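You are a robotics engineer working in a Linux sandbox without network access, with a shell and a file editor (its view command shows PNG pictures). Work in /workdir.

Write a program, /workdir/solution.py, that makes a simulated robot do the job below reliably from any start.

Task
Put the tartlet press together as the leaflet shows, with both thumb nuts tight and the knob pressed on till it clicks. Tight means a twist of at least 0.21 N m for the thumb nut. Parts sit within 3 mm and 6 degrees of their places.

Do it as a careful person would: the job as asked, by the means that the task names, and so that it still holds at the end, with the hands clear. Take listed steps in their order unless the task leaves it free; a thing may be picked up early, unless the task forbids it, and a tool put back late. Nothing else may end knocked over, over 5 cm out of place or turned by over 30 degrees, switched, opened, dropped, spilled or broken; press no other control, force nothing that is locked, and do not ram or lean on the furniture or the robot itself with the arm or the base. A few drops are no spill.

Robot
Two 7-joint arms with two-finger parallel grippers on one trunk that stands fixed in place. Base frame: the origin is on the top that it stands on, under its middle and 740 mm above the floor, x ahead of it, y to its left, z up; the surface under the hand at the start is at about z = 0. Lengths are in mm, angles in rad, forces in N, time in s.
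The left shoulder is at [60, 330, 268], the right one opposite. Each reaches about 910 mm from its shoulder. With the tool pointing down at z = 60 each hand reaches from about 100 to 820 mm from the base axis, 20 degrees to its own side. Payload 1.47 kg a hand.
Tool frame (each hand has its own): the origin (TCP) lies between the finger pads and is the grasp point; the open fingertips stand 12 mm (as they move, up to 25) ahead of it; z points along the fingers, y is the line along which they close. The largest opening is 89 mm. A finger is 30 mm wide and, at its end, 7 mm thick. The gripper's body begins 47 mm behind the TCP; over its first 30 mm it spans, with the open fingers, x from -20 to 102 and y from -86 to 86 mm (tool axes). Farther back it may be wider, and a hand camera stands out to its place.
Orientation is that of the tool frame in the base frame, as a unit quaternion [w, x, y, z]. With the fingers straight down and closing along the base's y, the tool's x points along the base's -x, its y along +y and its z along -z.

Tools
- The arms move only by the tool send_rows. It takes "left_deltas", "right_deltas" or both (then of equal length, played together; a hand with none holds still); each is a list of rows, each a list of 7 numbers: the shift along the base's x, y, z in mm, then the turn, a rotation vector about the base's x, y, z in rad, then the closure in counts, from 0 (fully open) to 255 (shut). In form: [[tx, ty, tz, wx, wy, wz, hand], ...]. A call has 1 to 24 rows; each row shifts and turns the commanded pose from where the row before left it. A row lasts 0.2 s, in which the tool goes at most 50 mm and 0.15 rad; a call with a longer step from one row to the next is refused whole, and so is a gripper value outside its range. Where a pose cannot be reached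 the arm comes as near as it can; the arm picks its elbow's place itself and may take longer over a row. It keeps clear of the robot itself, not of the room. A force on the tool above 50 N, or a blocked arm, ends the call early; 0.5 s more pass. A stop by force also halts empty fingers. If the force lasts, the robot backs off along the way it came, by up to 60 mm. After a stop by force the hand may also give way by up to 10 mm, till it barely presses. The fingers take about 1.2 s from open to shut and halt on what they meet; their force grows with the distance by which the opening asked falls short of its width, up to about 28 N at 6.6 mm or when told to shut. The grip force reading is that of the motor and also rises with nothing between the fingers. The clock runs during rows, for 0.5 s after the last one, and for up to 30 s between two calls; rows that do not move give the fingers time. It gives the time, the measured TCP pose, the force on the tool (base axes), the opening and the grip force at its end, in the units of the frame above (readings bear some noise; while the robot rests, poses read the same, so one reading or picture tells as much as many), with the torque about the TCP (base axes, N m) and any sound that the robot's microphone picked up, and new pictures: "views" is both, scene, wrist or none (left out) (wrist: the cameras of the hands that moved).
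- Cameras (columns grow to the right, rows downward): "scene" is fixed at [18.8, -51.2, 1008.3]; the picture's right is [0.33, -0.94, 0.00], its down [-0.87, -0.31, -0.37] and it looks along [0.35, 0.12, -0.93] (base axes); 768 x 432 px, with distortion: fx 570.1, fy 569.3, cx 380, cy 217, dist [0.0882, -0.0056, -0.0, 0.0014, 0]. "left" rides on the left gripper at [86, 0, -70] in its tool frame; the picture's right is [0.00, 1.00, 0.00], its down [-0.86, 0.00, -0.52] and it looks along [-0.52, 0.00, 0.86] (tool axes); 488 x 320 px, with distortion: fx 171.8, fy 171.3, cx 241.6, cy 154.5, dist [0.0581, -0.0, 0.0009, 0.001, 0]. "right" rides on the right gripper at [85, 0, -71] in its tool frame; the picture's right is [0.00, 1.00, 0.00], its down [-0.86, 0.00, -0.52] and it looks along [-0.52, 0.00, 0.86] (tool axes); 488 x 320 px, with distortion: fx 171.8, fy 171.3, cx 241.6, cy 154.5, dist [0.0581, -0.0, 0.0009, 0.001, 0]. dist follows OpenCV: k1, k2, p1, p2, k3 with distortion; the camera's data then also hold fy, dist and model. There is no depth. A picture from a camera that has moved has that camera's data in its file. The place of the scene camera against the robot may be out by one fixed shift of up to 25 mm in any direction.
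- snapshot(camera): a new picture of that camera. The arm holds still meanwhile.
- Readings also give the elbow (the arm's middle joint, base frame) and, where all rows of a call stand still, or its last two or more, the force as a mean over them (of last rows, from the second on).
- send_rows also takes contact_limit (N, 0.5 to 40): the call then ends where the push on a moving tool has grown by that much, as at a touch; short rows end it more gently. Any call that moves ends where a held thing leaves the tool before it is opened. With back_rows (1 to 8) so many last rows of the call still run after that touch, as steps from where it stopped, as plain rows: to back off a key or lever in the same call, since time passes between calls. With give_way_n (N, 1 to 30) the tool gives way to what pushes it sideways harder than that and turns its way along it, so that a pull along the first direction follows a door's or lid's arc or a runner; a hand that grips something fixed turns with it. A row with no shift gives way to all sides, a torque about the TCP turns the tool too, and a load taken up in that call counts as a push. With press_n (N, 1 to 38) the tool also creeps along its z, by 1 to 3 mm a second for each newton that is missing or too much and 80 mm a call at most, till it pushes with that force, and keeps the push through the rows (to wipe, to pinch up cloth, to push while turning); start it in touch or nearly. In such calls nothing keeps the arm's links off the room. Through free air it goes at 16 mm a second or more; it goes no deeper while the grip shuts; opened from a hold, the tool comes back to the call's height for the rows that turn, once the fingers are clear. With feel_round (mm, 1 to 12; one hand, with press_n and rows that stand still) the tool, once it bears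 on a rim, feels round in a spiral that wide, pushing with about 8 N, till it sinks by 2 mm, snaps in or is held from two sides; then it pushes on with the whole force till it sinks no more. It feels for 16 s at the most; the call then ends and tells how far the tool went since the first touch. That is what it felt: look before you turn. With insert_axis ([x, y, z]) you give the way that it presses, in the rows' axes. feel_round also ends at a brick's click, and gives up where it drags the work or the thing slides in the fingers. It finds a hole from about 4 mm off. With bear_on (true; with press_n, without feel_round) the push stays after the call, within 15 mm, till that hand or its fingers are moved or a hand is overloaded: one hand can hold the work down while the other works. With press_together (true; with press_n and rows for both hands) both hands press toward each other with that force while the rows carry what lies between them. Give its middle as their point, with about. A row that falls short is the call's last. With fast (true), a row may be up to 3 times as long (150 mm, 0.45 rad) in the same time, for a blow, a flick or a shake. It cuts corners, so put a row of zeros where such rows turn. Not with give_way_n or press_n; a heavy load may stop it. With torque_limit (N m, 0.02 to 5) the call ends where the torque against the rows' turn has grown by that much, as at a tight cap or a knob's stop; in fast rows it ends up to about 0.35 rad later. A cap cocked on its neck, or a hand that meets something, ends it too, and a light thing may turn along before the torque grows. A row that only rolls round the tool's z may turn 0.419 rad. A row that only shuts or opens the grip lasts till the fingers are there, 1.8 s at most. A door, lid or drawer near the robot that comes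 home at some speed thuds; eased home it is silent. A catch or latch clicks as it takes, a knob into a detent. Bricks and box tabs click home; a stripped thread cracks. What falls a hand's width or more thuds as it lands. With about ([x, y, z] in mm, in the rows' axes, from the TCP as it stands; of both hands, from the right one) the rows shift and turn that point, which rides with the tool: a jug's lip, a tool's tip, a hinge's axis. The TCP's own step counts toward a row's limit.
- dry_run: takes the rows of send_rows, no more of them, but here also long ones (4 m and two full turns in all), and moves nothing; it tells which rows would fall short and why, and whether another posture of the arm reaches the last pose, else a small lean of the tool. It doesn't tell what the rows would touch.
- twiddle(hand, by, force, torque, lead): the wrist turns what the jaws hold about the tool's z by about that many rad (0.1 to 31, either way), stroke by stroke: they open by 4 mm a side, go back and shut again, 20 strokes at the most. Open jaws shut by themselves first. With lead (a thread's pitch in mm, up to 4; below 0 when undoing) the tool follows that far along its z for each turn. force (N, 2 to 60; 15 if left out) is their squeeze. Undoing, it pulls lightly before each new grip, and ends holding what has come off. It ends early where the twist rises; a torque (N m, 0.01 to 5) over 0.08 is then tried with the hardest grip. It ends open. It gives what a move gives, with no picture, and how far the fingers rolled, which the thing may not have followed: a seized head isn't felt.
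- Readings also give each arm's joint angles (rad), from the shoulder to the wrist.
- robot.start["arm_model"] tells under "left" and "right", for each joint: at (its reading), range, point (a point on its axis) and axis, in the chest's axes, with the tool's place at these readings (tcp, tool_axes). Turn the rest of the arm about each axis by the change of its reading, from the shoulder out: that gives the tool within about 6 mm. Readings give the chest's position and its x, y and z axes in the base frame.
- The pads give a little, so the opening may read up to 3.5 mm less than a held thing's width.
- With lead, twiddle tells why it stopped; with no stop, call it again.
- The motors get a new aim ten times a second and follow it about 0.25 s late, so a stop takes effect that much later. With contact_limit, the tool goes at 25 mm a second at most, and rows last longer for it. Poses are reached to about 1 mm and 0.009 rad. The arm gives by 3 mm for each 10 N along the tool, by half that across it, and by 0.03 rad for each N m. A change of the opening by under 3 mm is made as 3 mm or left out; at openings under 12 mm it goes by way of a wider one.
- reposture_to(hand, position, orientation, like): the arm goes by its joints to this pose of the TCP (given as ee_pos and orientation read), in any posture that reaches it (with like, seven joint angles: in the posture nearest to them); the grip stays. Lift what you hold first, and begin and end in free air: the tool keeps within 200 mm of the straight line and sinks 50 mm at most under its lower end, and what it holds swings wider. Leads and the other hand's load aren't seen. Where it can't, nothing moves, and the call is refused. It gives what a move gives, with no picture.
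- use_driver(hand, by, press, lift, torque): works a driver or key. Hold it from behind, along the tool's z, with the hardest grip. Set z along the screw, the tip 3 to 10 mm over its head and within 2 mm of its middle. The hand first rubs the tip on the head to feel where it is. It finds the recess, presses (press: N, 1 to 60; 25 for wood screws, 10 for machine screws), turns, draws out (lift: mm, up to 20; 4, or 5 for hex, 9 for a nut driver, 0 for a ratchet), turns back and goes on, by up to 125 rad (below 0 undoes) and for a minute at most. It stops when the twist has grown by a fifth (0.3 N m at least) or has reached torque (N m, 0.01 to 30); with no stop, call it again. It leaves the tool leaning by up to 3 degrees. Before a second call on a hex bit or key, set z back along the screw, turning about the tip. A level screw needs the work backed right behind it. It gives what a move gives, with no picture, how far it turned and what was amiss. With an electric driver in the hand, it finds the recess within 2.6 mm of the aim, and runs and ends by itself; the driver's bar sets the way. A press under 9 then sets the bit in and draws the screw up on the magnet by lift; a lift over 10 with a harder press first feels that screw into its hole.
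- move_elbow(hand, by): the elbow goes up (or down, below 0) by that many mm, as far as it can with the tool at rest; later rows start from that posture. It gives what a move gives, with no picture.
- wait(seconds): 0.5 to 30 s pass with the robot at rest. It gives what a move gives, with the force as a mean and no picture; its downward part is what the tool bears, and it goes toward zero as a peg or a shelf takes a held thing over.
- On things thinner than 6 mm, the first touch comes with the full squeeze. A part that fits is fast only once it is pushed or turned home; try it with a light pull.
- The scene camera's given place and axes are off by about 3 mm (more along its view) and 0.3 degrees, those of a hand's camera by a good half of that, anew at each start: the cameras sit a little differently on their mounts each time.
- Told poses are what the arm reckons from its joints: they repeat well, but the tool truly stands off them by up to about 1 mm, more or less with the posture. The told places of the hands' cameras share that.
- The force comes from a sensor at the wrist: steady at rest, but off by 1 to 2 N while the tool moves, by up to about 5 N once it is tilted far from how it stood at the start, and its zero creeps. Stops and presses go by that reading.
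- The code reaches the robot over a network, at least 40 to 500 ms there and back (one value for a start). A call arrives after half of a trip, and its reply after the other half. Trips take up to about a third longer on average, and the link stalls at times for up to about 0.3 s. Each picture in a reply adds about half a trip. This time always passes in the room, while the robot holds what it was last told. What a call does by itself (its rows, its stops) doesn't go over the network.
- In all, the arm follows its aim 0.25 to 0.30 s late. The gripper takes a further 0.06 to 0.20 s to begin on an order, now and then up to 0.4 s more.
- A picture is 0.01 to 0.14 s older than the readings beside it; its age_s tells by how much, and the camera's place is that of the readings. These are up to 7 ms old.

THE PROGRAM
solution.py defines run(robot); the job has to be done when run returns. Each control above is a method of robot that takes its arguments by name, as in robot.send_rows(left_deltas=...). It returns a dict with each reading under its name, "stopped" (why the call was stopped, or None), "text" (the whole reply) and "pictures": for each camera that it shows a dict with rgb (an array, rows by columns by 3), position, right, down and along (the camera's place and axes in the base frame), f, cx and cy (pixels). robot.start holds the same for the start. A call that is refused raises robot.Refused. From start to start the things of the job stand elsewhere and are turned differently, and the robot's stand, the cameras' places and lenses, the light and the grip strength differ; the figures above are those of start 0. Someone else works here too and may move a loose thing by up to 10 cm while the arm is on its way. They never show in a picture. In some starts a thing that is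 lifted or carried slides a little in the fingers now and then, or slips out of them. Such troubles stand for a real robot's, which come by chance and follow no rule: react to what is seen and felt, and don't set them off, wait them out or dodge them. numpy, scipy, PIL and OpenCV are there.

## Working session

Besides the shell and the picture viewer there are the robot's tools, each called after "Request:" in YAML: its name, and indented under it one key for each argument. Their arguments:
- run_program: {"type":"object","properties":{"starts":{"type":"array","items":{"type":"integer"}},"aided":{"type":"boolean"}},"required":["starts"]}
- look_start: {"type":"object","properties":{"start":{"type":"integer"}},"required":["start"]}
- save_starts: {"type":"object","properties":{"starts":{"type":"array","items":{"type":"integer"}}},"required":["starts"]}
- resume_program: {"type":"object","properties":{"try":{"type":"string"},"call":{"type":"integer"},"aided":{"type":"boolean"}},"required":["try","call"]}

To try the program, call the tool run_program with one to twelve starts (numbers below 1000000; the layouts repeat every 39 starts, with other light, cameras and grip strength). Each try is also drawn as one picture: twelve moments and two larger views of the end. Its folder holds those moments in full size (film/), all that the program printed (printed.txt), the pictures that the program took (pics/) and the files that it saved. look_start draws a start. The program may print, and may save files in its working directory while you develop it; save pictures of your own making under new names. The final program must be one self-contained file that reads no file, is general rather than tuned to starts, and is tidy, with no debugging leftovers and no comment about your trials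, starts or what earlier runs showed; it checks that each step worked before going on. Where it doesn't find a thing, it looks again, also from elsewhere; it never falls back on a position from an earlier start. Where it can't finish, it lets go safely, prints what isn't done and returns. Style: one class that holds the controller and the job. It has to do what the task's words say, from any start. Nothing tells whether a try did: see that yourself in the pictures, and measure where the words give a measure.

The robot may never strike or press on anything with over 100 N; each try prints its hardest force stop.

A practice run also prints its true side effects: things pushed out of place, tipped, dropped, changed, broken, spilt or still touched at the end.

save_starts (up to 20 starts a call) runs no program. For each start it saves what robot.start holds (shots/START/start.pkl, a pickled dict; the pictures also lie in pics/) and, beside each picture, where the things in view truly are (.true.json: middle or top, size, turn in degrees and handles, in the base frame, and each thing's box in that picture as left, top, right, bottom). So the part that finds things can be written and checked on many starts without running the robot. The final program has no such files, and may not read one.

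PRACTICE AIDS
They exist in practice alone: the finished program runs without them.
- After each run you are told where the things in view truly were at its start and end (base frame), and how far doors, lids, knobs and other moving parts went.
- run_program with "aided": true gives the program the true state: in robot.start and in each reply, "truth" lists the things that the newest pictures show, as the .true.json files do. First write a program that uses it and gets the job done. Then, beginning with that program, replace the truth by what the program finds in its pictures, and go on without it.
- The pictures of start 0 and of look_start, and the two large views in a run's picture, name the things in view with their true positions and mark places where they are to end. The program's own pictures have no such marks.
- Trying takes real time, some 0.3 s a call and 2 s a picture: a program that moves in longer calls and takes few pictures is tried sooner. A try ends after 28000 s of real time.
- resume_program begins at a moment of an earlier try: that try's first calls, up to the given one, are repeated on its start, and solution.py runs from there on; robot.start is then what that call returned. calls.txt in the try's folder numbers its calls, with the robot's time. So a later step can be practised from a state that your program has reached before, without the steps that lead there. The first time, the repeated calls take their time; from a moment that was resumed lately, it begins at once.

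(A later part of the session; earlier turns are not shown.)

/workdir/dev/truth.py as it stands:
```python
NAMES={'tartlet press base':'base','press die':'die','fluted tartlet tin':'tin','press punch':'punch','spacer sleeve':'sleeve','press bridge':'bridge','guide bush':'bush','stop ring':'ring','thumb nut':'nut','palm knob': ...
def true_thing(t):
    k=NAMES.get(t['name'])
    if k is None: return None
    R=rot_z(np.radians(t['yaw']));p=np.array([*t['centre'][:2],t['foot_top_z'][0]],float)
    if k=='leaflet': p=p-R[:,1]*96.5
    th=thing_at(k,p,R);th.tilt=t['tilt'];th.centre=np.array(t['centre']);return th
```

View /workdir/tmp/a.png

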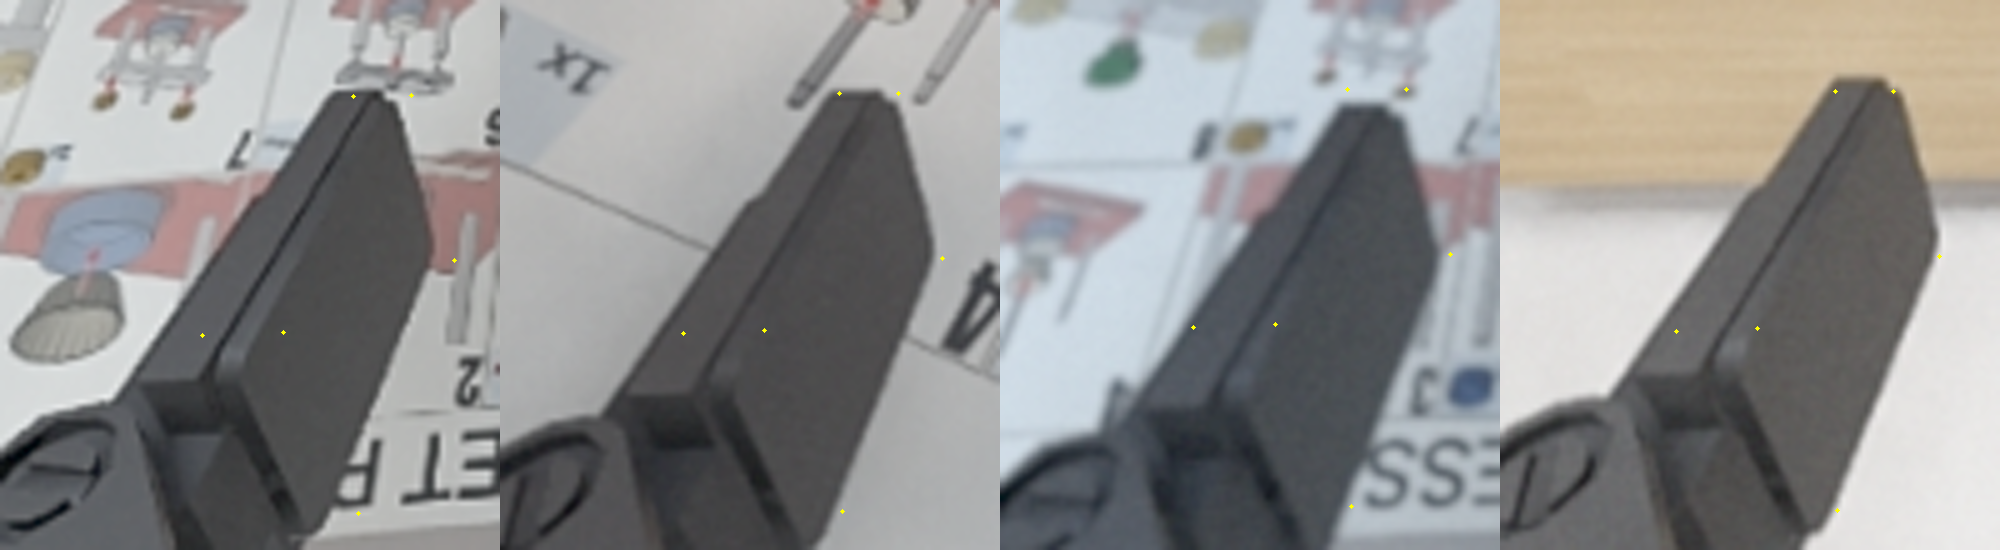

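```bash
cd /workdir; ls; ls dev; wc -l dev/*.py; cat dev/build.sh; cat dev/head.py dev/kin.py
```

```text
dev
pics
runs
shots
solution.py
start0
tmp
build.sh
camlib.py
geo.py
head.py
job0.py
kin.py
kin0.py
mock.py
ov.py
plan.py
show.sh
stub.py
truth.py
xbase.py
   22 dev/camlib.py
  128 dev/geo.py
   11 dev/head.py
  473 dev/job0.py
   97 dev/kin.py
   32 dev/kin0.py
   62 dev/mock.py
   26 dev/ov.py
   88 dev/plan.py
  111 dev/stub.py
    7 dev/truth.py
   32 dev/xbase.py
 1089 total
cd /workdir; cat dev/head.py dev/kin.py dev/geo.py dev/plan.py dev/job0.py dev/truth.py dev/stub.py > solution.py
"""Puts the tartlet press together, with the hand cameras for eyes and the wrist force for touch."""
from types import SimpleNamespace

import cv2
import numpy as np
from numpy.linalg import norm
from scipy import ndimage
from scipy.optimize import least_squares
from scipy.spatial.distance import cdist
from scipy.spatial.transform import Rotation

SIDE = {'left': -1.0, 'right': 1.0}
SHOULDER = {'left': np.array([60.0, 330.0, 268.0]), 'right': np.array([60.0, -330.0, 268.0])}
LINK_STEP = np.array([(0, 0, 0), (0, 0, 0), (0, 0, 0), (52.5, 0, 293), (-77.5, 0, 342.5), (0, 0, 0), (-76, 0, 97)])
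TOOL_LENGTH = 149.8
JOINT_LOW = np.array([-3.054, -2.024, -3.054, 0.4, -3.054, -1.658, -3.054])  # the elbow is straight at 0.4
JOINT_HIGH = np.array([3.054, 2.059, 3.054, 3.159, 3.054, 3.106, 3.054])
JOINT_SWEEP = np.array([600, 600, 400, 450, 250, 300, 100])  # about how many mm a radian of each joint moves the hand
HALF_TURN = np.diag([-1.0, -1.0, 1.0])


def rot_z(a):
    c, s, o = np.cos(a), np.sin(a), np.zeros_like(a, float)
    return np.stack([c, -s, o, s, c, o, o, o, o + 1], -1).reshape(np.shape(a) + (3, 3))


def rot_y(a):
    c, s, o = np.cos(a), np.sin(a), np.zeros_like(a, float)
    return np.stack([c, o, s, o, o + 1, o, -s, o, c], -1).reshape(np.shape(a) + (3, 3))


def transposed(R):
    return np.swapaxes(R, -1, -2)


def apply(R, v):
    return (R @ np.asarray(v, float)[..., None])[..., 0]


def wrap(a, period=2 * np.pi):
    return (a + period / 2) % period - period / 2


def pointing_down(yaw, lean=0.0):
    """Tool axes with the fingers down and the camera on the side `yaw`; `lean` tips the fingers toward it."""
    return rot_z(yaw) @ np.diag([1.0, -1.0, -1.0]) @ rot_y(lean)


def link_frames(hand, q):
    """Origins and axes of the seven links and of the tool, for joint angles of shape (..., 7)."""
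    q = np.asarray(q, float)
    origin = np.broadcast_to(SHOULDER[hand], q.shape[:-1] + (3,))
    axes, frames = np.eye(3), []
    for i in range(7):
        origin = origin + apply(axes, LINK_STEP[i])
        axes = axes @ (rot_y(q[..., i]) if i % 2 else rot_z(SIDE[hand] * q[..., i]))
        frames.append((origin, axes))
    return frames + [(origin + TOOL_LENGTH * axes[..., 2], axes @ HALF_TURN)]


def postures(hand, p, R, last):
    """All joint angles that put the tool at (p, R) with the last joint at `last`, and the index of their pose."""
    side = SIDE[hand]
    R6 = R @ HALF_TURN @ rot_z(-side * last)
    d = p - apply(R6, LINK_STEP[6] + [0, 0, TOOL_LENGTH]) - SHOULDER[hand]
    upper, fore = LINK_STEP[3], LINK_STEP[4]
    with np.errstate(invalid='ignore'):
        bend = np.arccos(((d * d).sum(-1) - upper @ upper - fore @ fore) / (2 * norm(upper) * norm(fore)))
        q4 = bend + np.arctan2(upper[0], upper[2]) - np.arctan2(fore[0], fore[2])
        d4, d6 = apply(rot_y(-q4), upper) + fore, apply(transposed(R6), d)
        spread = np.arccos(d4[:, 2] / np.hypot(d6[:, 0], d6[:, 2]))
    found = []
    for sign in (1, -1):
        q6 = wrap(sign * spread - np.arctan2(d6[:, 0], d6[:, 2]))
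        d5 = apply(rot_y(q6), d6)
        q5 = np.arctan2(d4[:, 1], d4[:, 0]) - np.arctan2(d5[:, 1], d5[:, 0])
        R3 = R6 @ rot_y(-q6) @ rot_z(-q5) @ rot_y(-q4)
        q1, q3 = np.arctan2(R3[:, 1, 2], R3[:, 0, 2]), np.arctan2(R3[:, 2, 1], -R3[:, 2, 0])
        q2 = np.arccos(np.clip(R3[:, 2, 2], -1, 1))
        for flip in (0, 1):
            found.append(np.stack([wrap(side * q1 + flip * np.pi), q2 * (1 - 2 * flip), wrap(side * q3 + flip * np.pi),
                                   q4, wrap(side * q5), q6, last], -1))
    q, index = np.concatenate(found), np.tile(np.arange(len(last)), 4)
    inside = joint_room(q) > 0
    return q[inside], index[inside]


def joint_room(q):
    return np.minimum(q - JOINT_LOW, JOINT_HIGH - q).min(-1)


def follow(hand, q, p, R, steps=6):
    """The joint angles on a straight tool path to (p, R), moved as little as can be, as the arm does it."""
    p0, R0 = link_frames(hand, q)[7]
    turn = Rotation.from_matrix(R @ transposed(R0)).as_rotvec()
    path = []
    for k in np.linspace(0, 1, steps + 1)[1:]:
        aim_p, aim_R = p0 + k * (p - p0), Rotation.from_rotvec(k * turn).as_matrix() @ R0
        for _ in range(2):
            frames = link_frames(hand, q)
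            tool_p, tool_R = frames[7]
            axis = np.stack([f[1][..., 1] if i % 2 else SIDE[hand] * f[1][..., 2] for i, f in enumerate(frames[:7])], -2)
            arm = tool_p[..., None, :] - np.stack([f[0] for f in frames[:7]], -2)
            J = np.concatenate([np.cross(axis, arm) / 300, axis], -1)
            miss = np.concatenate([(aim_p - tool_p) / 300, Rotation.from_matrix(aim_R @ transposed(tool_R)).as_rotvec()], -1)
            q = q + apply(J, np.linalg.solve(transposed(J) @ J + 1e-4 * np.eye(6), miss[..., None])[..., 0])
        path.append(q)
    return np.stack(path, -2)
```

```bash
cd /workdir; cat dev/geo.py dev/plan.py
```

```text
# Shapes of the robot and of the things (mm)

UP = np.array([0.0, 0.0, 1.0])
OTHER = {'left': 'right', 'right': 'left'}
ARM_BALLS = np.array([  # link, x, y, z, radius, for the right arm
    (0, 0, 0, 0, 50), (0, 0, 45, 0, 50), (1, 0, 85, 0, 50), (1, 0, 85, 55, 48), (1, 0, 60, 105, 48), (1, 0, 0, 120, 48),
    (1, 0, 0, 175, 48), (2, 0, 0, 230, 48), (2, 20, 0, 275, 48), (2, 52, -10, 293, 46), (3, 0, -55, 0, 46),
    (3, 0, -92, 0, 42), (3, -38, -92, 35, 42), (3, -70, -85, 70, 42), (3, -77, -40, 75, 44), (3, -77, 0, 85, 44),
    (3, -77, 0, 135, 44), (4, 0, 0, -155, 44), (4, 0, -30, -115, 36), (4, 0, -60, -85, 28), (4, 0, -65, -45, 28),
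    (4, 0, -50, 0, 38), (5, 0, 0, 0, 40), (5, -40, 0, 0, 44), (5, -76, 0, -10, 40), (5, -76, 0, 35, 39),
    (5, -76, 0, 75, 39)])
PALM_BALLS = np.array([  # x, y, z, radius in the tool frame
    (0, 0, -67, 25), (0, 30, -67, 25), (0, -30, -67, 25), (0, 14, -100, 39), (0, -14, -100, 39), (0, 0, -135, 42),
    (-38, 0, -98, 27), (93, 0, -80, 25), (72, 0, -98, 15), (52, 0, -110, 15)])
FINGER_BALLS = np.array([  # the same from the inner edge of a fingertip
    (-10, 4, -5, 5.5), (0, 4, -5, 5.5), (10, 4, -5, 5.5), (-9, 6, -17, 7), (9, 6, -17, 7), (-8, 6, -30, 8),
    (8, 6, -30, 8), (0, 10, -46, 17), (0, 26, -58, 13), (0, 35, -72, 14)])
POST_X, POST_TOP, PLATE_TOP = 62.0, 133.0, 21.0
SHAPES = {  # turned: (x, outline as (radius, z) pairs); blocks: (half length, half width, height); bores: (x, radius, z)
    'base': dict(blocks=[(90, 57.5, PLATE_TOP)], turned=[(x, [(5, PLATE_TOP), (5, POST_TOP)]) for x in (-POST_X, POST_X)]),
    'rack': dict(blocks=[(75, 30, 12)], turned=[(x, [(5, 12), (5, 34)]) for x in (-40, 40)]),
    'die': dict(turned=[(0, [(29, 0), (29, 24)])], bores=[(0, 23, 24)]),
    'tin': dict(turned=[(0, [(17, 0), (27, 21), (27, 22)])]),
    'punch': dict(turned=[(0, [(15, 0), (24, 20), (24, 28)]), (0, [(5, 28), (5, 117)])]),
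    'sleeve': dict(turned=[(0, [(9.7, 0), (9.7, 80)])], bores=[(0, 6, 0), (0, 6, 80)]),
    'bridge': dict(blocks=[(79, 17, 16)], bores=[(x, r, z) for x, r in ((-POST_X, 5.8), (0, 9.5), (POST_X, 5.8)) for z in (0, 16)]),
    'nut': dict(turned=[(0, [(14.2, 0), (14.2, 14)])], bores=[(0, 5, 0), (0, 5, 14)]),
    'bush': dict(turned=[(0, [(9, 0), (9, 12)]), (0, [(15, 12), (15, 24)])], bores=[(0, 5.8, 0), (0, 5.8, 24)]),
    'ring': dict(turned=[(0, [(12, 0), (12, 10.5)])], bores=[(0, 5.5, 0), (0, 5.5, 10.5)]),
    'knob': dict(turned=[(0, [(12, 0), (12, 12)]), (0, [(21, 12), (21, 35)])]),
}
SHEET_WIDTH, SHEET_LENGTH, SHEET_LEAN, LEAFLET_DEPTH = 420.0, 306.0, np.radians(30), 193.0


def solid(centre, half, axes=np.eye(3), rounded=False, pad=0.0):
    """A box or, if rounded, a cylinder along its own z, grown by `pad` on all sides."""
    return SimpleNamespace(centre=np.asarray(centre, float), half=np.asarray(half, float), axes=axes, rounded=rounded, pad=pad)


def pillar(x, y, radius, low, high):
    return solid((x, y, (low + high) / 2), (radius, radius, (high - low) / 2), rounded=True)


TRUNK = [pillar(0, 0, 50, 0, 45), pillar(0, 0, 40, 45, 97), solid((0, 0, 106), (72, 27, 9)), solid((-80, 0, 113), (37, 37, 17)),
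         solid((-130, 0, 615), (20, 20, 520), rot_y(-0.254), True), solid((-260, 0, 1100), (90, 110, 90))]
TRUNK += [part for x, y, _ in SHOULDER.values() for part in (pillar(x, y, 64, 0, 14), solid((x - 62, y, 40), (28, 35, 30)))]
COLUMNS = {hand: pillar(x, y, 50, 0, z) for hand, (x, y, z) in SHOULDER.items()}


def solids_of(thing, pick=max):
    """The solids that make up a thing; `pick` chooses between the two radii of a cone."""
    shape, found = SHAPES[thing.kind], []
    for a, b, height in shape.get('blocks', []):
        found.append(solid(thing.p + thing.R @ (0, 0, height / 2), (a, b, height / 2), thing.R))
    for x, outline in shape.get('turned', []):
        for (r0, z0), (r1, z1) in zip(outline, outline[1:]):
            r = pick(r0, r1)
            found.append(solid(thing.p + thing.R @ (x, 0, (z0 + z1) / 2), (r, r, (z1 - z0) / 2), thing.R, True))
    return found


def balls_of(thing):
    """Balls that cover a thing."""
    balls = []
    for s in solids_of(thing):
        long = 2 if s.rounded else 0
        girth = s.half[0] if s.rounded else norm(s.half[1:])
        count = int(np.ceil(s.half[long] / max(girth, 8) * 1.5))
        step = s.half[long] / count
        balls += [(*(s.centre + s.axes[:, long] * (2 * k + 1 - count) * step), np.hypot(girth, step)) for k in range(count)]
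    return np.array(balls)


def fingertip(opening):
    """How far the fingertips stand ahead of the TCP."""
    return np.interp(opening, (0, 18.8, 32.8, 46.8, 60.8, 74.8, 88.8), (24.4, 25.1, 24.7, 23.3, 20.7, 17.0, 12.1))


def hand_balls(opening):
    finger = FINGER_BALLS + (0, opening / 2, fingertip(opening), 0)
    return np.vstack([PALM_BALLS, finger, finger * (1, -1, 1, 1)])


def arm_balls(hand, q, tool_balls):
    """Centres (..., n, 3), radii and link numbers of the balls of an arm and of those that ride on its tool."""
    frames = link_frames(hand, q)
    links = np.r_[ARM_BALLS[:, 0], np.full(len(tool_balls), 7)]
    balls = np.vstack([ARM_BALLS[:, 1:] * (1, SIDE[hand], 1, 1), tool_balls])
    centres = [frames[k][0][..., None, :] + balls[links == k, :3] @ transposed(frames[k][1]) for k in np.unique(links)]
    return np.concatenate(centres, -2), balls[:, 3], links


def gaps(solids, centres, radii, far=80.0):
    """The gap between each ball and the solid nearest to it, up to `far`."""
    points, radii = centres.reshape(-1, 3), np.broadcast_to(radii, centres.shape[:-1]).ravel()
    gap, lengths = np.full(len(points), far), (points * points).sum(-1)
    for s in solids:
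        near = np.flatnonzero(lengths - 2 * points @ s.centre + s.centre @ s.centre < (norm(s.half) + s.pad + far + 50) ** 2)
        q = np.abs((points[near] - s.centre) @ s.axes)
        if s.rounded:
            q[:, 0] = q[:, 1] = np.hypot(q[:, 0], q[:, 1])
        q = (q - s.half)[:, int(s.rounded):]
        distance = norm(np.maximum(q, 0), axis=1) + np.minimum(q.max(1), 0)
        gap[near] = np.minimum(gap[near], distance - s.pad - radii[near])
    return gap.reshape(centres.shape[:-1])


def arm_clearance(hand, q, tool_balls, solids):
    """The least gap between an arm and the solids, the table or itself; links are given more room than the hand."""
    centres, radii, links = arm_balls(hand, q, tool_balls)
    gap = gaps(solids, centres, radii)
    gap[..., links >= 3] = np.minimum(gap[..., links >= 3], gaps([COLUMNS[hand]], centres[..., links >= 3, :], radii[links >= 3]))
    gap = np.minimum(gap, np.where(radii > 20, centres[..., 2] - radii, np.inf)) - np.where(links < 7, 10, 0)
    a, b = np.nonzero((links[:, None] + 3 <= links) & (radii > 12))
    own = norm(centres[..., a, :] - centres[..., b, :], axis=-1) - radii[a] - radii[b]
    return np.minimum(gap.min(-1), 2 * own.min(-1))


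def leaflet_solid(leaflet, pad):
    """The leaflet as a slab behind its sheet; its place is the middle of its front edge, its y points to its back."""
    axes = leaflet.R @ Rotation.from_rotvec((-SHEET_LEAN, 0, 0)).as_matrix()
    return solid(leaflet.p + axes @ (0, 80, SHEET_LENGTH / 2), (SHEET_WIDTH / 2, 80, SHEET_LENGTH / 2), axes, pad=pad)


def thing_at(kind, p, R=np.eye(3)):
    return SimpleNamespace(kind=kind, p=np.array(p, float), R=np.array(R, float))


# Planning

def approaches(hand, p, R, opening, solids, least, most):
    """Postures from which the hand can go straight down to one of the poses (p, R), over `least` to `most` mm."""
    balls = hand_balls(opening)
    rises = np.r_[np.linspace(0, least, int(least // 45) + 2), np.arange(least + 40, most + 20, 40)]
    needed = int(least // 45) + 2
    line = p[:, None] + np.linspace(0, least, 12)[:, None] * UP
    room = gaps(solids + [COLUMNS[hand]], line[:, :, None] + (balls[:, :3] @ transposed(R))[:, None], balls[:, 3]).min((1, 2))
    pose = np.repeat(np.flatnonzero(room > 0.5), 24)
    q, index = postures(hand, p[pose], R[pose], np.resize(np.linspace(-2.76, 2.76, 24), len(pose)))
    pose = pose[index]
    gap = arm_clearance(hand, q, PALM_BALLS, solids)
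    keep = (gap > 0) & (joint_room(q) > 0.12)
    q, pose, gap = q[keep], pose[keep], gap[keep]
    top, rise, slack, going = q.copy(), np.zeros(len(q)), joint_room(q), np.arange(len(q))
    for k, height in enumerate(rises[1:], 1):
        if not len(going):
            break
        aim = p[pose[going]] + height * UP
        step = follow(hand, top[going], aim, R[pose[going]], 1)[:, 0]
        free = arm_clearance(hand, step, PALM_BALLS if k < needed else balls, solids)
        good = ((free > (0 if k < needed else np.minimum(gap[going], 15))) & (joint_room(step) > 0.12)
                & (np.abs(step - top[going]).max(-1) < 0.45) & (norm(link_frames(hand, step)[7][0] - aim, axis=-1) < 1.5))
        going = going[good]
        top[going], rise[going] = step[good], height
        gap[going], slack[going] = np.minimum(gap[going], free[good]), np.minimum(slack[going], joint_room(step[good]))
    elbow = link_frames(hand, q)[3][0][:, 2]
    cost = 8 / (room[pose] + 2) + 25 / (gap + 6) + 0.25 / slack + (most - rise) / 150 - elbow / 250 + 0.3 / q[:, 3]
    cost += 0.1 * np.abs(q[:, [2, 4]]).sum(1)
    return [SimpleNamespace(hand=hand, p=p[pose[i]], R=R[pose[i]], q=q[i], top=top[i], rise=rise[i], cost=cost[i])
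            for i in np.flatnonzero(rise >= least)]


def free_turn(hand, q, pivot, opening, solids, way):
    """How far each posture can swing its hand about an upright axis through `pivot`; `way` is -1 for clockwise."""
    q, angle, going = q.copy(), np.zeros(len(q)), np.arange(len(q))
    (p, R), balls = link_frames(hand, q)[7], hand_balls(opening) - (0, 0, 4, 0)
    for turn in np.arange(0.2, 5.7, 0.2):
        if len(going):
            swing = rot_z(way * turn)
            q[going] = follow(hand, q[going], pivot + (p[going] - pivot) @ swing.T, swing @ R[going], 1)[:, 0]
            going = going[(arm_clearance(hand, q[going], balls, solids) > 3) & (joint_room(q[going]) > 0.25)]
            angle[going] = turn
    return angle


def route(hand, start, goal, balls, solids, random):
    """Postures that lead from start to goal by straight joint moves, or None. Grows a tree from each end."""
    ends = np.array([start, goal])
    allowed = np.minimum(arm_clearance(hand, ends, balls, solids), 20) - 2

    def advance(a, b):
        """The farthest posture on the way from a to b that can be got to, and whether it is b."""
        q = np.linspace(a, b, int(norm((b - a) * JOINT_SWEEP) / 16) + 3)[1:]
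        need = np.minimum((allowed + 25 * norm(q[:, None] - ends, axis=-1)).min(-1), 20)
        blocked = np.flatnonzero(arm_clearance(hand, q, balls, solids) < need)
        return (b, True) if not len(blocked) else (q[blocked[0] - 3] if blocked[0] > 2 else None, False)

    def grow(tree, aim):
        path = min(tree, key=lambda path: norm((path[-1] - aim) * JOINT_SWEEP))
        q, there = advance(path[-1], aim)
        if q is None:
            return None, False
        tree.append(path + [q])
        return tree[-1], there

    if advance(start, goal)[1]:
        return [goal]
    trees = [[start]], [[goal]]
    for k in range(700):
        aim = start + random.uniform() * (goal - start) + random.normal(0, min(0.25 + k / 100, 1.3), 7)
        first = grow(trees[k % 2], np.clip(aim, JOINT_LOW + 0.15, JOINT_HIGH - 0.15))[0]
        second, met = grow(trees[1 - k % 2], first[-1]) if first else (None, False)
        if met:
            path = (first + second[-2::-1])[::1 - 2 * (k % 2)]
            break
    else:
        return None
    for _ in range(4):
        dense, path = [path[0]] + [q for a, b in zip(path, path[1:]) for q in np.linspace(a, b, 5)[1:]], [path[-1]]
        while len(dense) > 1:
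            keep = next((i for i, q in enumerate(dense[:-2]) if advance(path[-1], q)[1]), len(dense) - 2)
            path.append(dense[keep])
            dense = dense[:keep + 1]
    return path[1:]
```

```bash
cd /workdir; cat dev/job0.py
```

```text
# The job

STEPS = ('die', 'tin', 'punch', 'sleeve 1', 'sleeve 2', 'bridge', 'nut 1', 'nut 2', 'bush', 'ring', 'knob')
FITS = {  # width at the grip, height of the fingertips on the part, of its foot where it first meets the press and when home
    kind: SimpleNamespace(width=width, tip=tip, entry=entry, home=home) for kind, (width, tip, entry, home) in dict(
        die=(58, 9, 28, 21), tin=(54, 14.5, 46, 33), punch=(10, 72, 56, 35), sleeve=(19.4, 52, 134, 21),
        bridge=(34, 2.5, 153, 101), nut=(28.4, 2.5, 134, 117), bush=(30, 13.5, 153, 105), ring=(24, 2.5, 153, 128.5),
        knob=(42, 14, 153, 139)).items()}
YAWS = np.arange(24) * np.pi / 12
PARKED = np.array([0, -0.3, 0, 0.6, 0, 0.9, 0])
NUT_TWIST = 0.3


def kind_of(name):
    return name.split()[0]


class PressBuilder:
    """Finds the parts, plans the arms' moves round them and fits one part after the other."""

    def __init__(self, robot):
        self.robot, self.readings = robot, robot.start
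        self.random = np.random.default_rng(0)
        self.hand = 'left'
        self.closure = {hand: 0 for hand in SIDE}
        self.things = {}  # what stands on the table, by name
        self.fitted = []  # the names of the parts on the press
        self.held = None  # the part in the fingers, in the tool frame
        self.leaflet = self.wall = None
        self.clicked = False
        self.fast = set()  # the nuts that are tight and the knob once it has clicked
        self.views = []

    # Moving

    def reading(self, name, hand=None):
        return np.array(self.readings[f'{hand or self.hand}_{name}'], float)

    def pose(self, hand=None):
        w, x, y, z = self.reading('orientation', hand)
        return self.reading('ee_pos', hand), Rotation.from_quat([x, y, z, w]).as_matrix()

    def command(self, control, **arguments):
        """Calls a control of the robot and tells whether it ended at a limit that was asked for."""
        self.readings = control(**arguments)
        stopped = self.readings['stopped']
        self.clicked |= 'snap' in str(self.readings.get('heard'))
        if self.held and self.reading('gripper_width') < FITS[self.held.kind].width - 3.5:
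            self.held = None
            raise RuntimeError('the part slipped out of the fingers')
        if stopped and 'asked' not in stopped and 'feel_round' not in arguments:
            raise RuntimeError(stopped)
        return bool(stopped)

    def rows(self, count, shift=(0, 0, 0), turn=(0, 0, 0), **options):
        """Sends `count` like rows; tells whether a limit ended them."""
        row = [*map(float, shift), *map(float, turn), self.closure[self.hand]]
        for done in range(0, count, 24):
            if self.command(self.robot.send_rows, **{f'{self.hand}_deltas': [row] * min(24, count - done)}, **options):
                return True
        return False

    def move(self, p, R=None, step=40.0, **options):
        """Takes the tool straight to a pose; tells whether a limit ended the move."""
        here, axes = self.pose()
        turn = np.zeros(3) if R is None else Rotation.from_matrix(R @ axes.T).as_rotvec()
        count = int(max(1, np.ceil(norm(p - here) / step), np.ceil(norm(turn) / 0.12)))
        return self.rows(count, (p - here) / count, turn / count, **options)

    def settle(self, p, R):
        """Takes the tool to a pose and corrects what it falls short by."""
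        for _ in range(3):
            self.move(p, R, step=25)
            here, axes = self.pose()
            if norm(here - p) < 0.45 and norm(axes - R) < 0.009:
                break

    def rise(self, height):
        """Lifts the TCP straight up to a height, gently at first."""
        distance = height - self.pose()[0][2]
        if distance > 1:
            steps = np.diff(np.minimum([0, 4, 12, 30, *range(60, int(distance) + 41, 40)], distance))
            rows = [[0, 0, float(step), 0, 0, 0, self.closure[self.hand]] for step in steps if step > 0]
            self.command(self.robot.send_rows, **{f'{self.hand}_deltas': rows})

    def grip(self, opening):
        self.closure[self.hand] = int(np.clip(round((88.8 - opening) / 0.35), 0, 255))
        self.rows(1)

    def tool_balls(self, hand):
        balls = hand_balls(self.reading('gripper_width', hand))
        return np.vstack([balls, balls_of(self.held)]) if self.held and hand == self.hand else balls

    def on_press(self, name, height=None, base=None):
        """A part as it sits on the press, or with its foot at another height."""
        base, kind = base or self.things['base'], kind_of(name)
        x = {'1': POST_X, '2': -POST_X}.get(name[-1], 0)
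        return thing_at(kind, base.p + base.R @ (x, 0, FITS[kind].home if height is None else height), base.R)

    def scenery(self, without=None):
        return ([thing for name, thing in self.things.items() if name != without]
                + [self.on_press(name) for name in self.fitted if name != without])

    def obstacles(self, hand, without=None, other_parked=False):
        """All that an arm has to keep clear of, but for the part named."""
        other = OTHER[hand]
        solids = TRUNK + [COLUMNS[other]] + [s for thing in self.scenery(without) for s in solids_of(thing)]
        if self.leaflet:
            solids.append(leaflet_solid(self.leaflet, 8))
        if self.wall:
            solids.append(self.wall)
        if other_parked:
            return solids + [pillar(*SHOULDER[other][:2], 60, 220, 900)]
        return solids + self.arm_solids(other, self.reading('joint angles', other))

    def arm_solids(self, hand, q):
        centres, radii, links = arm_balls(hand, q, self.tool_balls(hand))
        return [solid(c, (0, 0, 0), pad=r + 10 * (link > 1)) for c, r, link in zip(centres, radii, links) if r > 12]

    def travel(self, hand, goal, extra=()):
        """Takes an arm to a posture by a clear way; tells whether there was one."""
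        for piece in (1.1, 0.6, 0.3):
            q = self.reading('joint angles', hand)
            path = route(hand, q, goal, self.tool_balls(hand), self.obstacles(hand) + list(extra), self.random)
            if path is None:
                return False
            stops = [stop for a, b in zip([q] + path, path)
                     for stop in np.linspace(a, b, int((np.abs(b - a) * (1, 1, 1, 1, 1, 1, 0.35)).max() / piece) + 2)[1:]]
            try:
                if all(self.reposture(hand, stop) for stop in stops):
                    return True
            except self.robot.Refused:
                continue
        return False

    def reposture(self, hand, q):
        p, R = link_frames(hand, q)[7]
        self.command(self.robot.reposture_to, hand=hand, position=p.tolist(), like=q.tolist(),
                     orientation=np.roll(Rotation.from_matrix(R).as_quat(), 1).tolist())
        return np.abs(self.reading('joint angles', hand) - q).max() < 0.35

    def park(self, hand, plans=()):
        """Stands an arm upright, out of the way of the other arm's best plan."""
        q, solids = self.reading('joint angles', hand), self.obstacles(hand)
        goals = np.tile(PARKED, (29, 1))
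        goals[:, 0], goals[:, 6] = np.linspace(-2.8, 2.8, 29), np.clip(q[6], -2.5, 2.5)
        goals = np.vstack([goals, q]) if self.pose(hand)[0][2] > 950 else goals
        if plans:
            plan = min(plans, key=lambda plan: plan.cost)
            solids += [s for posture in (plan.q, plan.top) for s in self.arm_solids(plan.hand, posture)]
        gap = arm_clearance(hand, goals, self.tool_balls(hand), solids)
        cost = np.abs(goals - q).max(1) + np.abs(goals[:, 0] - q[0]) - np.minimum(gap, 50) / 6
        if not any((goal == q).all() or self.travel(hand, goal) for goal in goals[np.argsort(cost)[:4]]):
            raise RuntimeError(f'the {hand} arm has no way up')

    def go_to_start_of(self, plans):
        """Goes to the upper end of the best approach that can be got to; gives that approach, or None."""
        if not plans:
            return None
        hand = plans[0].hand
        self.park(OTHER[hand], plans)
        self.hand, q = hand, self.reading('joint angles', hand)
        tops = np.array([plan.top for plan in plans])
        gap = arm_clearance(hand, tops, self.tool_balls(hand), self.obstacles(hand))
        cost = np.array([plan.cost for plan in plans]) + norm((tops - q) * JOINT_SWEEP, axis=1) / 700 + 10 * (gap < 0)
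        for _ in range(4):
            best = cost.argmin()
            if self.travel(hand, tops[best]):
                return plans[best]
            cost[np.abs(tops - tops[best]).max(1) < 0.8] += 20
        return None

    # Choosing grasps

    @staticmethod
    def grasp_poses(part, yaw, lean):
        """Tool poses for gripping a part that stands upright, with its axis through the TCP."""
        fit, R = FITS[part.kind], pointing_down(yaw, lean)
        pad = np.c_[-np.clip(20 * lean, -8, 8), 0 * lean, np.full(len(lean), fingertip(fit.width) - 4)]
        p = part.p + UP * (fit.tip + 4) - apply(R, pad)
        lowest = p[:, 2] + R[:, 2, 2] * fingertip(fit.width) - 15 * np.abs(R[:, 2, 0])
        p[:, 2] += np.maximum(part.p[2] + 2.5 - lowest, 0)
        return p, R

    def nominal_hold(self, kind, lean):
        (p,), (R,) = self.grasp_poses(thing_at(kind, (0, 0, 0)), np.zeros(1), np.full(1, lean))
        return thing_at(kind, -R.T @ p, R.T)

    def grasp_plans(self, hand, name, part, leans):
        yaws = np.arctan2(part.R[1, 0], part.R[0, 0]) + np.array([0, np.pi]) if part.kind == 'bridge' else YAWS
        poses = self.grasp_poses(part, *(a.ravel() for a in np.meshgrid(yaws, leans)))
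        return approaches(hand, *poses, self.opening_for(part.kind), self.obstacles(hand, name, other_parked=True), 70, 190)

    @staticmethod
    def opening_for(kind):
        return max(FITS[kind].width + 18, 36)

    @staticmethod
    def tool_for(held, p, R):
        """The tool pose that brings a held part to the pose (p, R)."""
        axes = R @ held.R.T
        return p - axes @ held.p, axes

    def fit_plans(self, hand, name, held):
        """Approaches for bringing a part home on the press."""
        fit, home = FITS[held.kind], self.on_press(name)
        turns = home.R @ rot_z(np.array([0, np.pi])) if held.kind == 'bridge' else rot_z(YAWS)
        solids = self.obstacles(hand, name, other_parked=True)
        least = max(fit.entry + 18, 150) - fit.home
        plans = approaches(hand, *self.tool_for(held, home.p, turns), fit.width + 11, solids, least, least + 40)
        if held.kind == 'nut' and plans:
            spans = free_turn(hand, np.array([plan.q for plan in plans]), home.p, fit.width + 11, solids, -1)
            for plan, span in zip(plans, spans):
                plan.cost += 8 / (span + 0.4)
            plans = [plan for plan, span in zip(plans, spans) if span > 0.7]
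        return plans

    def ways_to_fit(self, name):
        """The least lean of the hand with which a part can be fitted, and each able hand's approaches."""
        for lean in (0, -0.25, -0.45):
            fits = {hand: self.fit_plans(hand, name, self.nominal_hold(kind_of(name), lean)) for hand in SIDE}
            if any(fits.values()):
                return lean, {hand: plans for hand, plans in fits.items() if plans}
        raise RuntimeError('no hand reaches its place on the press')

    def choose_grasps(self, name, hands):
        """The grasps of the hand that can best take a part and fit it; none if neither can do both."""
        best, grasps = np.inf, []
        lean, fits = self.ways_to_fit(name)
        for hand in set(hands) & set(fits):
            takes = self.grasp_plans(hand, name, self.things[name], [lean])
            if takes:
                ways = cdist(*([plan.top * JOINT_SWEEP for plan in plans] for plans in (takes, fits[hand]))) / 700
                for plan, rest in zip(takes, (ways + [plan.cost for plan in fits[hand]]).min(1)):
                    plan.cost += rest
                cost = min(plan.cost for plan in takes) + 1.2 * (hand != self.hand)
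                if cost < best:
                    best, grasps = cost, takes
        return grasps

    # Handling the parts

    def take(self, name, plan):
        """Takes a part off the table from the upper end of an approach; gives False if it is not where it was seen."""
        planned = self.things[name]
        fit = FITS[planned.kind]
        self.grip(self.opening_for(planned.kind))

        def grasp(height=0):
            part = self.things[name]
            turn = part.R @ planned.R.T if part.kind == 'bridge' else np.eye(3)
            return part.p + turn @ (plan.p + height * UP - planned.p), turn @ plan.R

        for height in (plan.rise, 45, 0):
            if height:
                self.move(*grasp(height))
            else:
                self.settle(*grasp(45))
                if self.move(*grasp(), step=5, contact_limit=4):
                    raise RuntimeError('the fingers met something on their way down')
            if not self.see_again(name) or norm(self.things[name].p - planned.p) > 20:
                self.rise(plan.p[2] + plan.rise)
                return False
        self.settle(*grasp())
        self.grip(fit.width - 4.5 if planned.kind == 'tin' else 0)
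        if abs(self.reading('gripper_width') - fit.width) > 2.5:
            self.grip(self.opening_for(planned.kind))
            raise RuntimeError('the fingers did not close on the part')
        part, (p, R) = self.things.pop(name), self.pose()
        self.held = thing_at(part.kind, R.T @ (part.p - p) * (1, 0, 1), self.held_axes(part, R))
        self.lost_at = part.p
        self.see_held()
        self.rise(plan.p[2] + plan.rise)
        return True

    @staticmethod
    def held_axes(part, R):
        """The axes, in the tool frame, of a part that the pads have squared up: its y is the tool's."""
        axis = R.T @ part.R[:, 2]
        return rot_y(np.arctan2(axis[0], axis[2]))

    def let_go(self):
        opening, self.held = FITS[self.held.kind].width + 11, None
        self.grip(opening)

    def set_down(self, name):
        """Sets the held part down on a free spot, from where a hand that reaches the press can take it."""
        kind = self.held.kind
        lean, fits = self.ways_to_fit(name)
        solids = self.obstacles(self.hand, other_parked=True)
        for spot in self.free_spots(110 if kind == 'bridge' else 70)[:25]:
            plans = approaches(self.hand, *self.tool_for(self.held, spot, rot_z(YAWS)), FITS[kind].width + 11, solids, 70, 150)
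            if plans and any(self.grasp_plans(hand, name, thing_at(kind, spot), [lean]) for hand in fits):
                plan = self.go_to_start_of(plans)
                if plan:
                    break
        else:
            raise RuntimeError('there is no free spot for the part')
        axes = plan.R @ self.held.R
        self.see_held()
        p, R = self.tool_for(self.held, spot, axes)
        self.lost_at = spot
        self.move(p + 14 * UP, R)
        self.move(p - 8 * UP, step=2, contact_limit=3)
        self.let_go()
        self.things[name] = thing_at(kind, spot, axes)
        self.rise(plan.p[2] + plan.rise)

    def free_spots(self, radius):
        """Bare places on the table, those in easy reach of both arms first."""
        spots = np.stack(np.meshgrid(np.arange(0, 600, 45.0), np.arange(-450, 500, 45.0), [0.0]), -1).reshape(-1, 3)
        solids = self.obstacles(self.hand, other_parked=True) + [COLUMNS[self.hand]]
        spots = spots[(gaps(solids, spots + 20 * UP, radius) > 0) & self.on_table(spots, radius)]
        return spots[np.argsort(sum((norm(spots[:, :2] - s[:2], axis=1) - 430) ** 2 for s in SHOULDER.values()))]

    def fetch(self, name):
        """Gets a part into a hand that can fit it, by way of a free spot if none can take it as it stands."""
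        hands = list(SIDE)
        for _ in range(8):
            if name not in self.things:
                self.search([name])
            plans = direct = self.choose_grasps(name, hands)
            if not direct:
                choices = [self.grasp_plans(hand, name, self.things[name], (0, -0.3, 0.3, -0.6, 0.6)) for hand in hands]
                plans = min(choices, key=lambda plans: min([plan.cost for plan in plans], default=np.inf), default=[])
            if not plans:
                raise RuntimeError('no hand reaches the part')
            plan = self.go_to_start_of(plans)
            if not plan:
                hands.remove(plans[0].hand)
            elif self.take(name, plan):
                if direct:
                    return
                self.set_down(name)
                hands = list(SIDE)
        raise RuntimeError('the part could not be taken')

    def fit(self, name):
        """Brings the held part to its place on the press and lets it go."""
        fit = FITS[self.held.kind]
        for _ in range(4):
            planned = self.things['base']
            plan = self.go_to_start_of(self.fit_plans(self.hand, name, self.held))
            if not plan:
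                return self.set_down(name)
            axes = planned.R.T @ plan.R @ self.held.R
            if self.see_press() and norm(self.things['base'].p - planned.p) < 15:
                break
        else:
            raise RuntimeError('the press was not seen')

        def pose_at(height):
            return self.tool_for(self.held, self.on_press(name, height).p, self.things['base'].R @ axes)

        self.lost_at = self.on_press(name).p
        self.move(*pose_at(fit.entry + 9))
        if not self.see_press() or norm(self.things['base'].p - planned.p) > 15:
            raise RuntimeError('the press has moved')
        self.settle(*pose_at(fit.entry + 5))
        self.insert(fit)
        self.fitted.append(name)
        if self.held.kind != 'nut':
            self.let_go()
        self.fasten(name)
        self.rise(plan.p[2] + plan.rise)

    def fasten(self, name):
        if name == 'knob':
            self.press_knob()
        elif kind_of(name) == 'nut':
            self.screw_down(name)

    def fasten_again(self, name):
        """Goes back to a nut or to the knob, which is on the press but not yet fast."""
        fits = self.ways_to_fit(name)[1]
        plan = self.go_to_start_of(fits.get(self.hand) or fits[OTHER[self.hand]])
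        planned = self.things['base']
        self.grip(FITS[kind_of(name)].width + 11)
        if not plan or not self.see_press() or norm(self.things['base'].p - planned.p) > 15:
            raise RuntimeError('the press was not reached')
        p = plan.p + self.on_press(name).p - self.on_press(name, base=planned).p
        self.settle(p + 45 * UP, plan.R)
        if name != 'knob':
            if self.move(p + 3 * UP, step=5, contact_limit=4):
                raise RuntimeError('the fingers met something on their way down')
            self.grip(0)
        self.fasten(name)
        self.rise(plan.p[2] + plan.rise)

    def foot_height(self):
        p, R = self.pose()
        return (p + R @ self.held.p)[2]

    def insert(self, fit):
        """Lowers the held part till it bears where it should, feeling round for the way in where it stops short."""
        kind, down = self.held.kind, dict(press_n=6, insert_axis=[0, 0, -1])
        end = POST_TOP - 2 if kind == 'nut' else fit.home
        self.move(self.pose()[0] - (self.foot_height() - max(min(fit.entry, POST_TOP) - 9, end - 6)) * UP, step=2.5, contact_limit=4)
        for _ in range(5):
            height = self.foot_height()
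            if height < end + (4.5 if kind == 'knob' else 2.5):
                return
            self.rows(int(min(height - end, 70) / 3) + 3, give_way_n=2, **down)
            if self.foot_height() > max(height - 2, end + 4):
                self.rows(2, feel_round=5, **down)
        raise RuntimeError('the part does not go in')

    def screw_down(self, name):
        """Turns the nut that is in the fingers, stroke by stroke, till it stands a firm twist; ends with them open."""
        home, solids, opening = self.on_press(name).p, self.obstacles(self.hand, name), FITS['nut'].width + 10
        lean = np.arcsin(self.pose()[1][2, 0])
        lean *= abs(lean) > 0.15
        lowest = home[2] - self.nominal_hold('nut', lean).p @ pointing_down(0.0, lean)[2] + 3
        self.held, turned = None, 0

        def swing(way, **options):
            angle = max(free_turn(self.hand, self.reading('joint angles')[None], home, opening, solids, way)[0], 0.1)
            count = int(np.ceil(angle / (0.4 if norm(self.pose()[1][:2, 2]) < 0.02 else 0.145) - 1e-6))
            return angle, self.rows(count, turn=way * UP * angle / count, **options)

        try:
            while turned < 90:
                angle, tight = swing(-1, torque_limit=NUT_TWIST, press_n=3, insert_axis=[0, 0, -1])
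                if tight and self.rows(5, turn=-UP * 0.02, torque_limit=NUT_TWIST):
                    return self.fast.add(name)
                turned += max(angle, 0.7)
                self.grip(opening)
                swing(1)
                p, R = self.pose()
                self.move(np.r_[home[:2], max(p[2], lowest)], pointing_down(np.arctan2(R[0, 1], -R[1, 1]), lean))
                self.grip(0)
            raise RuntimeError('the nut does not get tight')
        finally:
            self.grip(opening)

    def press_knob(self):
        """Pushes on the knob with the shut fingers, harder and harder till it clicks."""
        top = self.on_press('knob', FITS['knob'].home + 35 + fingertip(0)).p
        self.rise(top[2] + 18)
        self.grip(0)
        self.move(top + UP * 12)
        self.move(top - UP * 4, step=2, contact_limit=4)
        for force in (12, 18, 24, 30, 36):
            self.rows(4, press_n=force)
            if self.clicked:
                return self.fast.add('knob')
        raise RuntimeError('the knob does not click')

    def do_step(self, name):
        for _ in range(6):
            try:
                if name not in self.fitted:
                    if not self.held:
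                        self.fetch(name)
                    self.fit(name)
                elif kind_of(name) in ('nut', 'knob') and name not in self.fast:
                    self.fasten_again(name)
                if name in self.fitted and self.see_fitted(name):
                    return
            except RuntimeError as trouble:
                print(f'{name}: {trouble}')
                self.get_clear()
        raise RuntimeError(f'the {name} could not be fitted')

    def get_clear(self):
        self.rise(min(self.pose()[0][2] + 130, 240))

    def run(self):
        self.survey()
        for name in STEPS:
            self.do_step(name)
```

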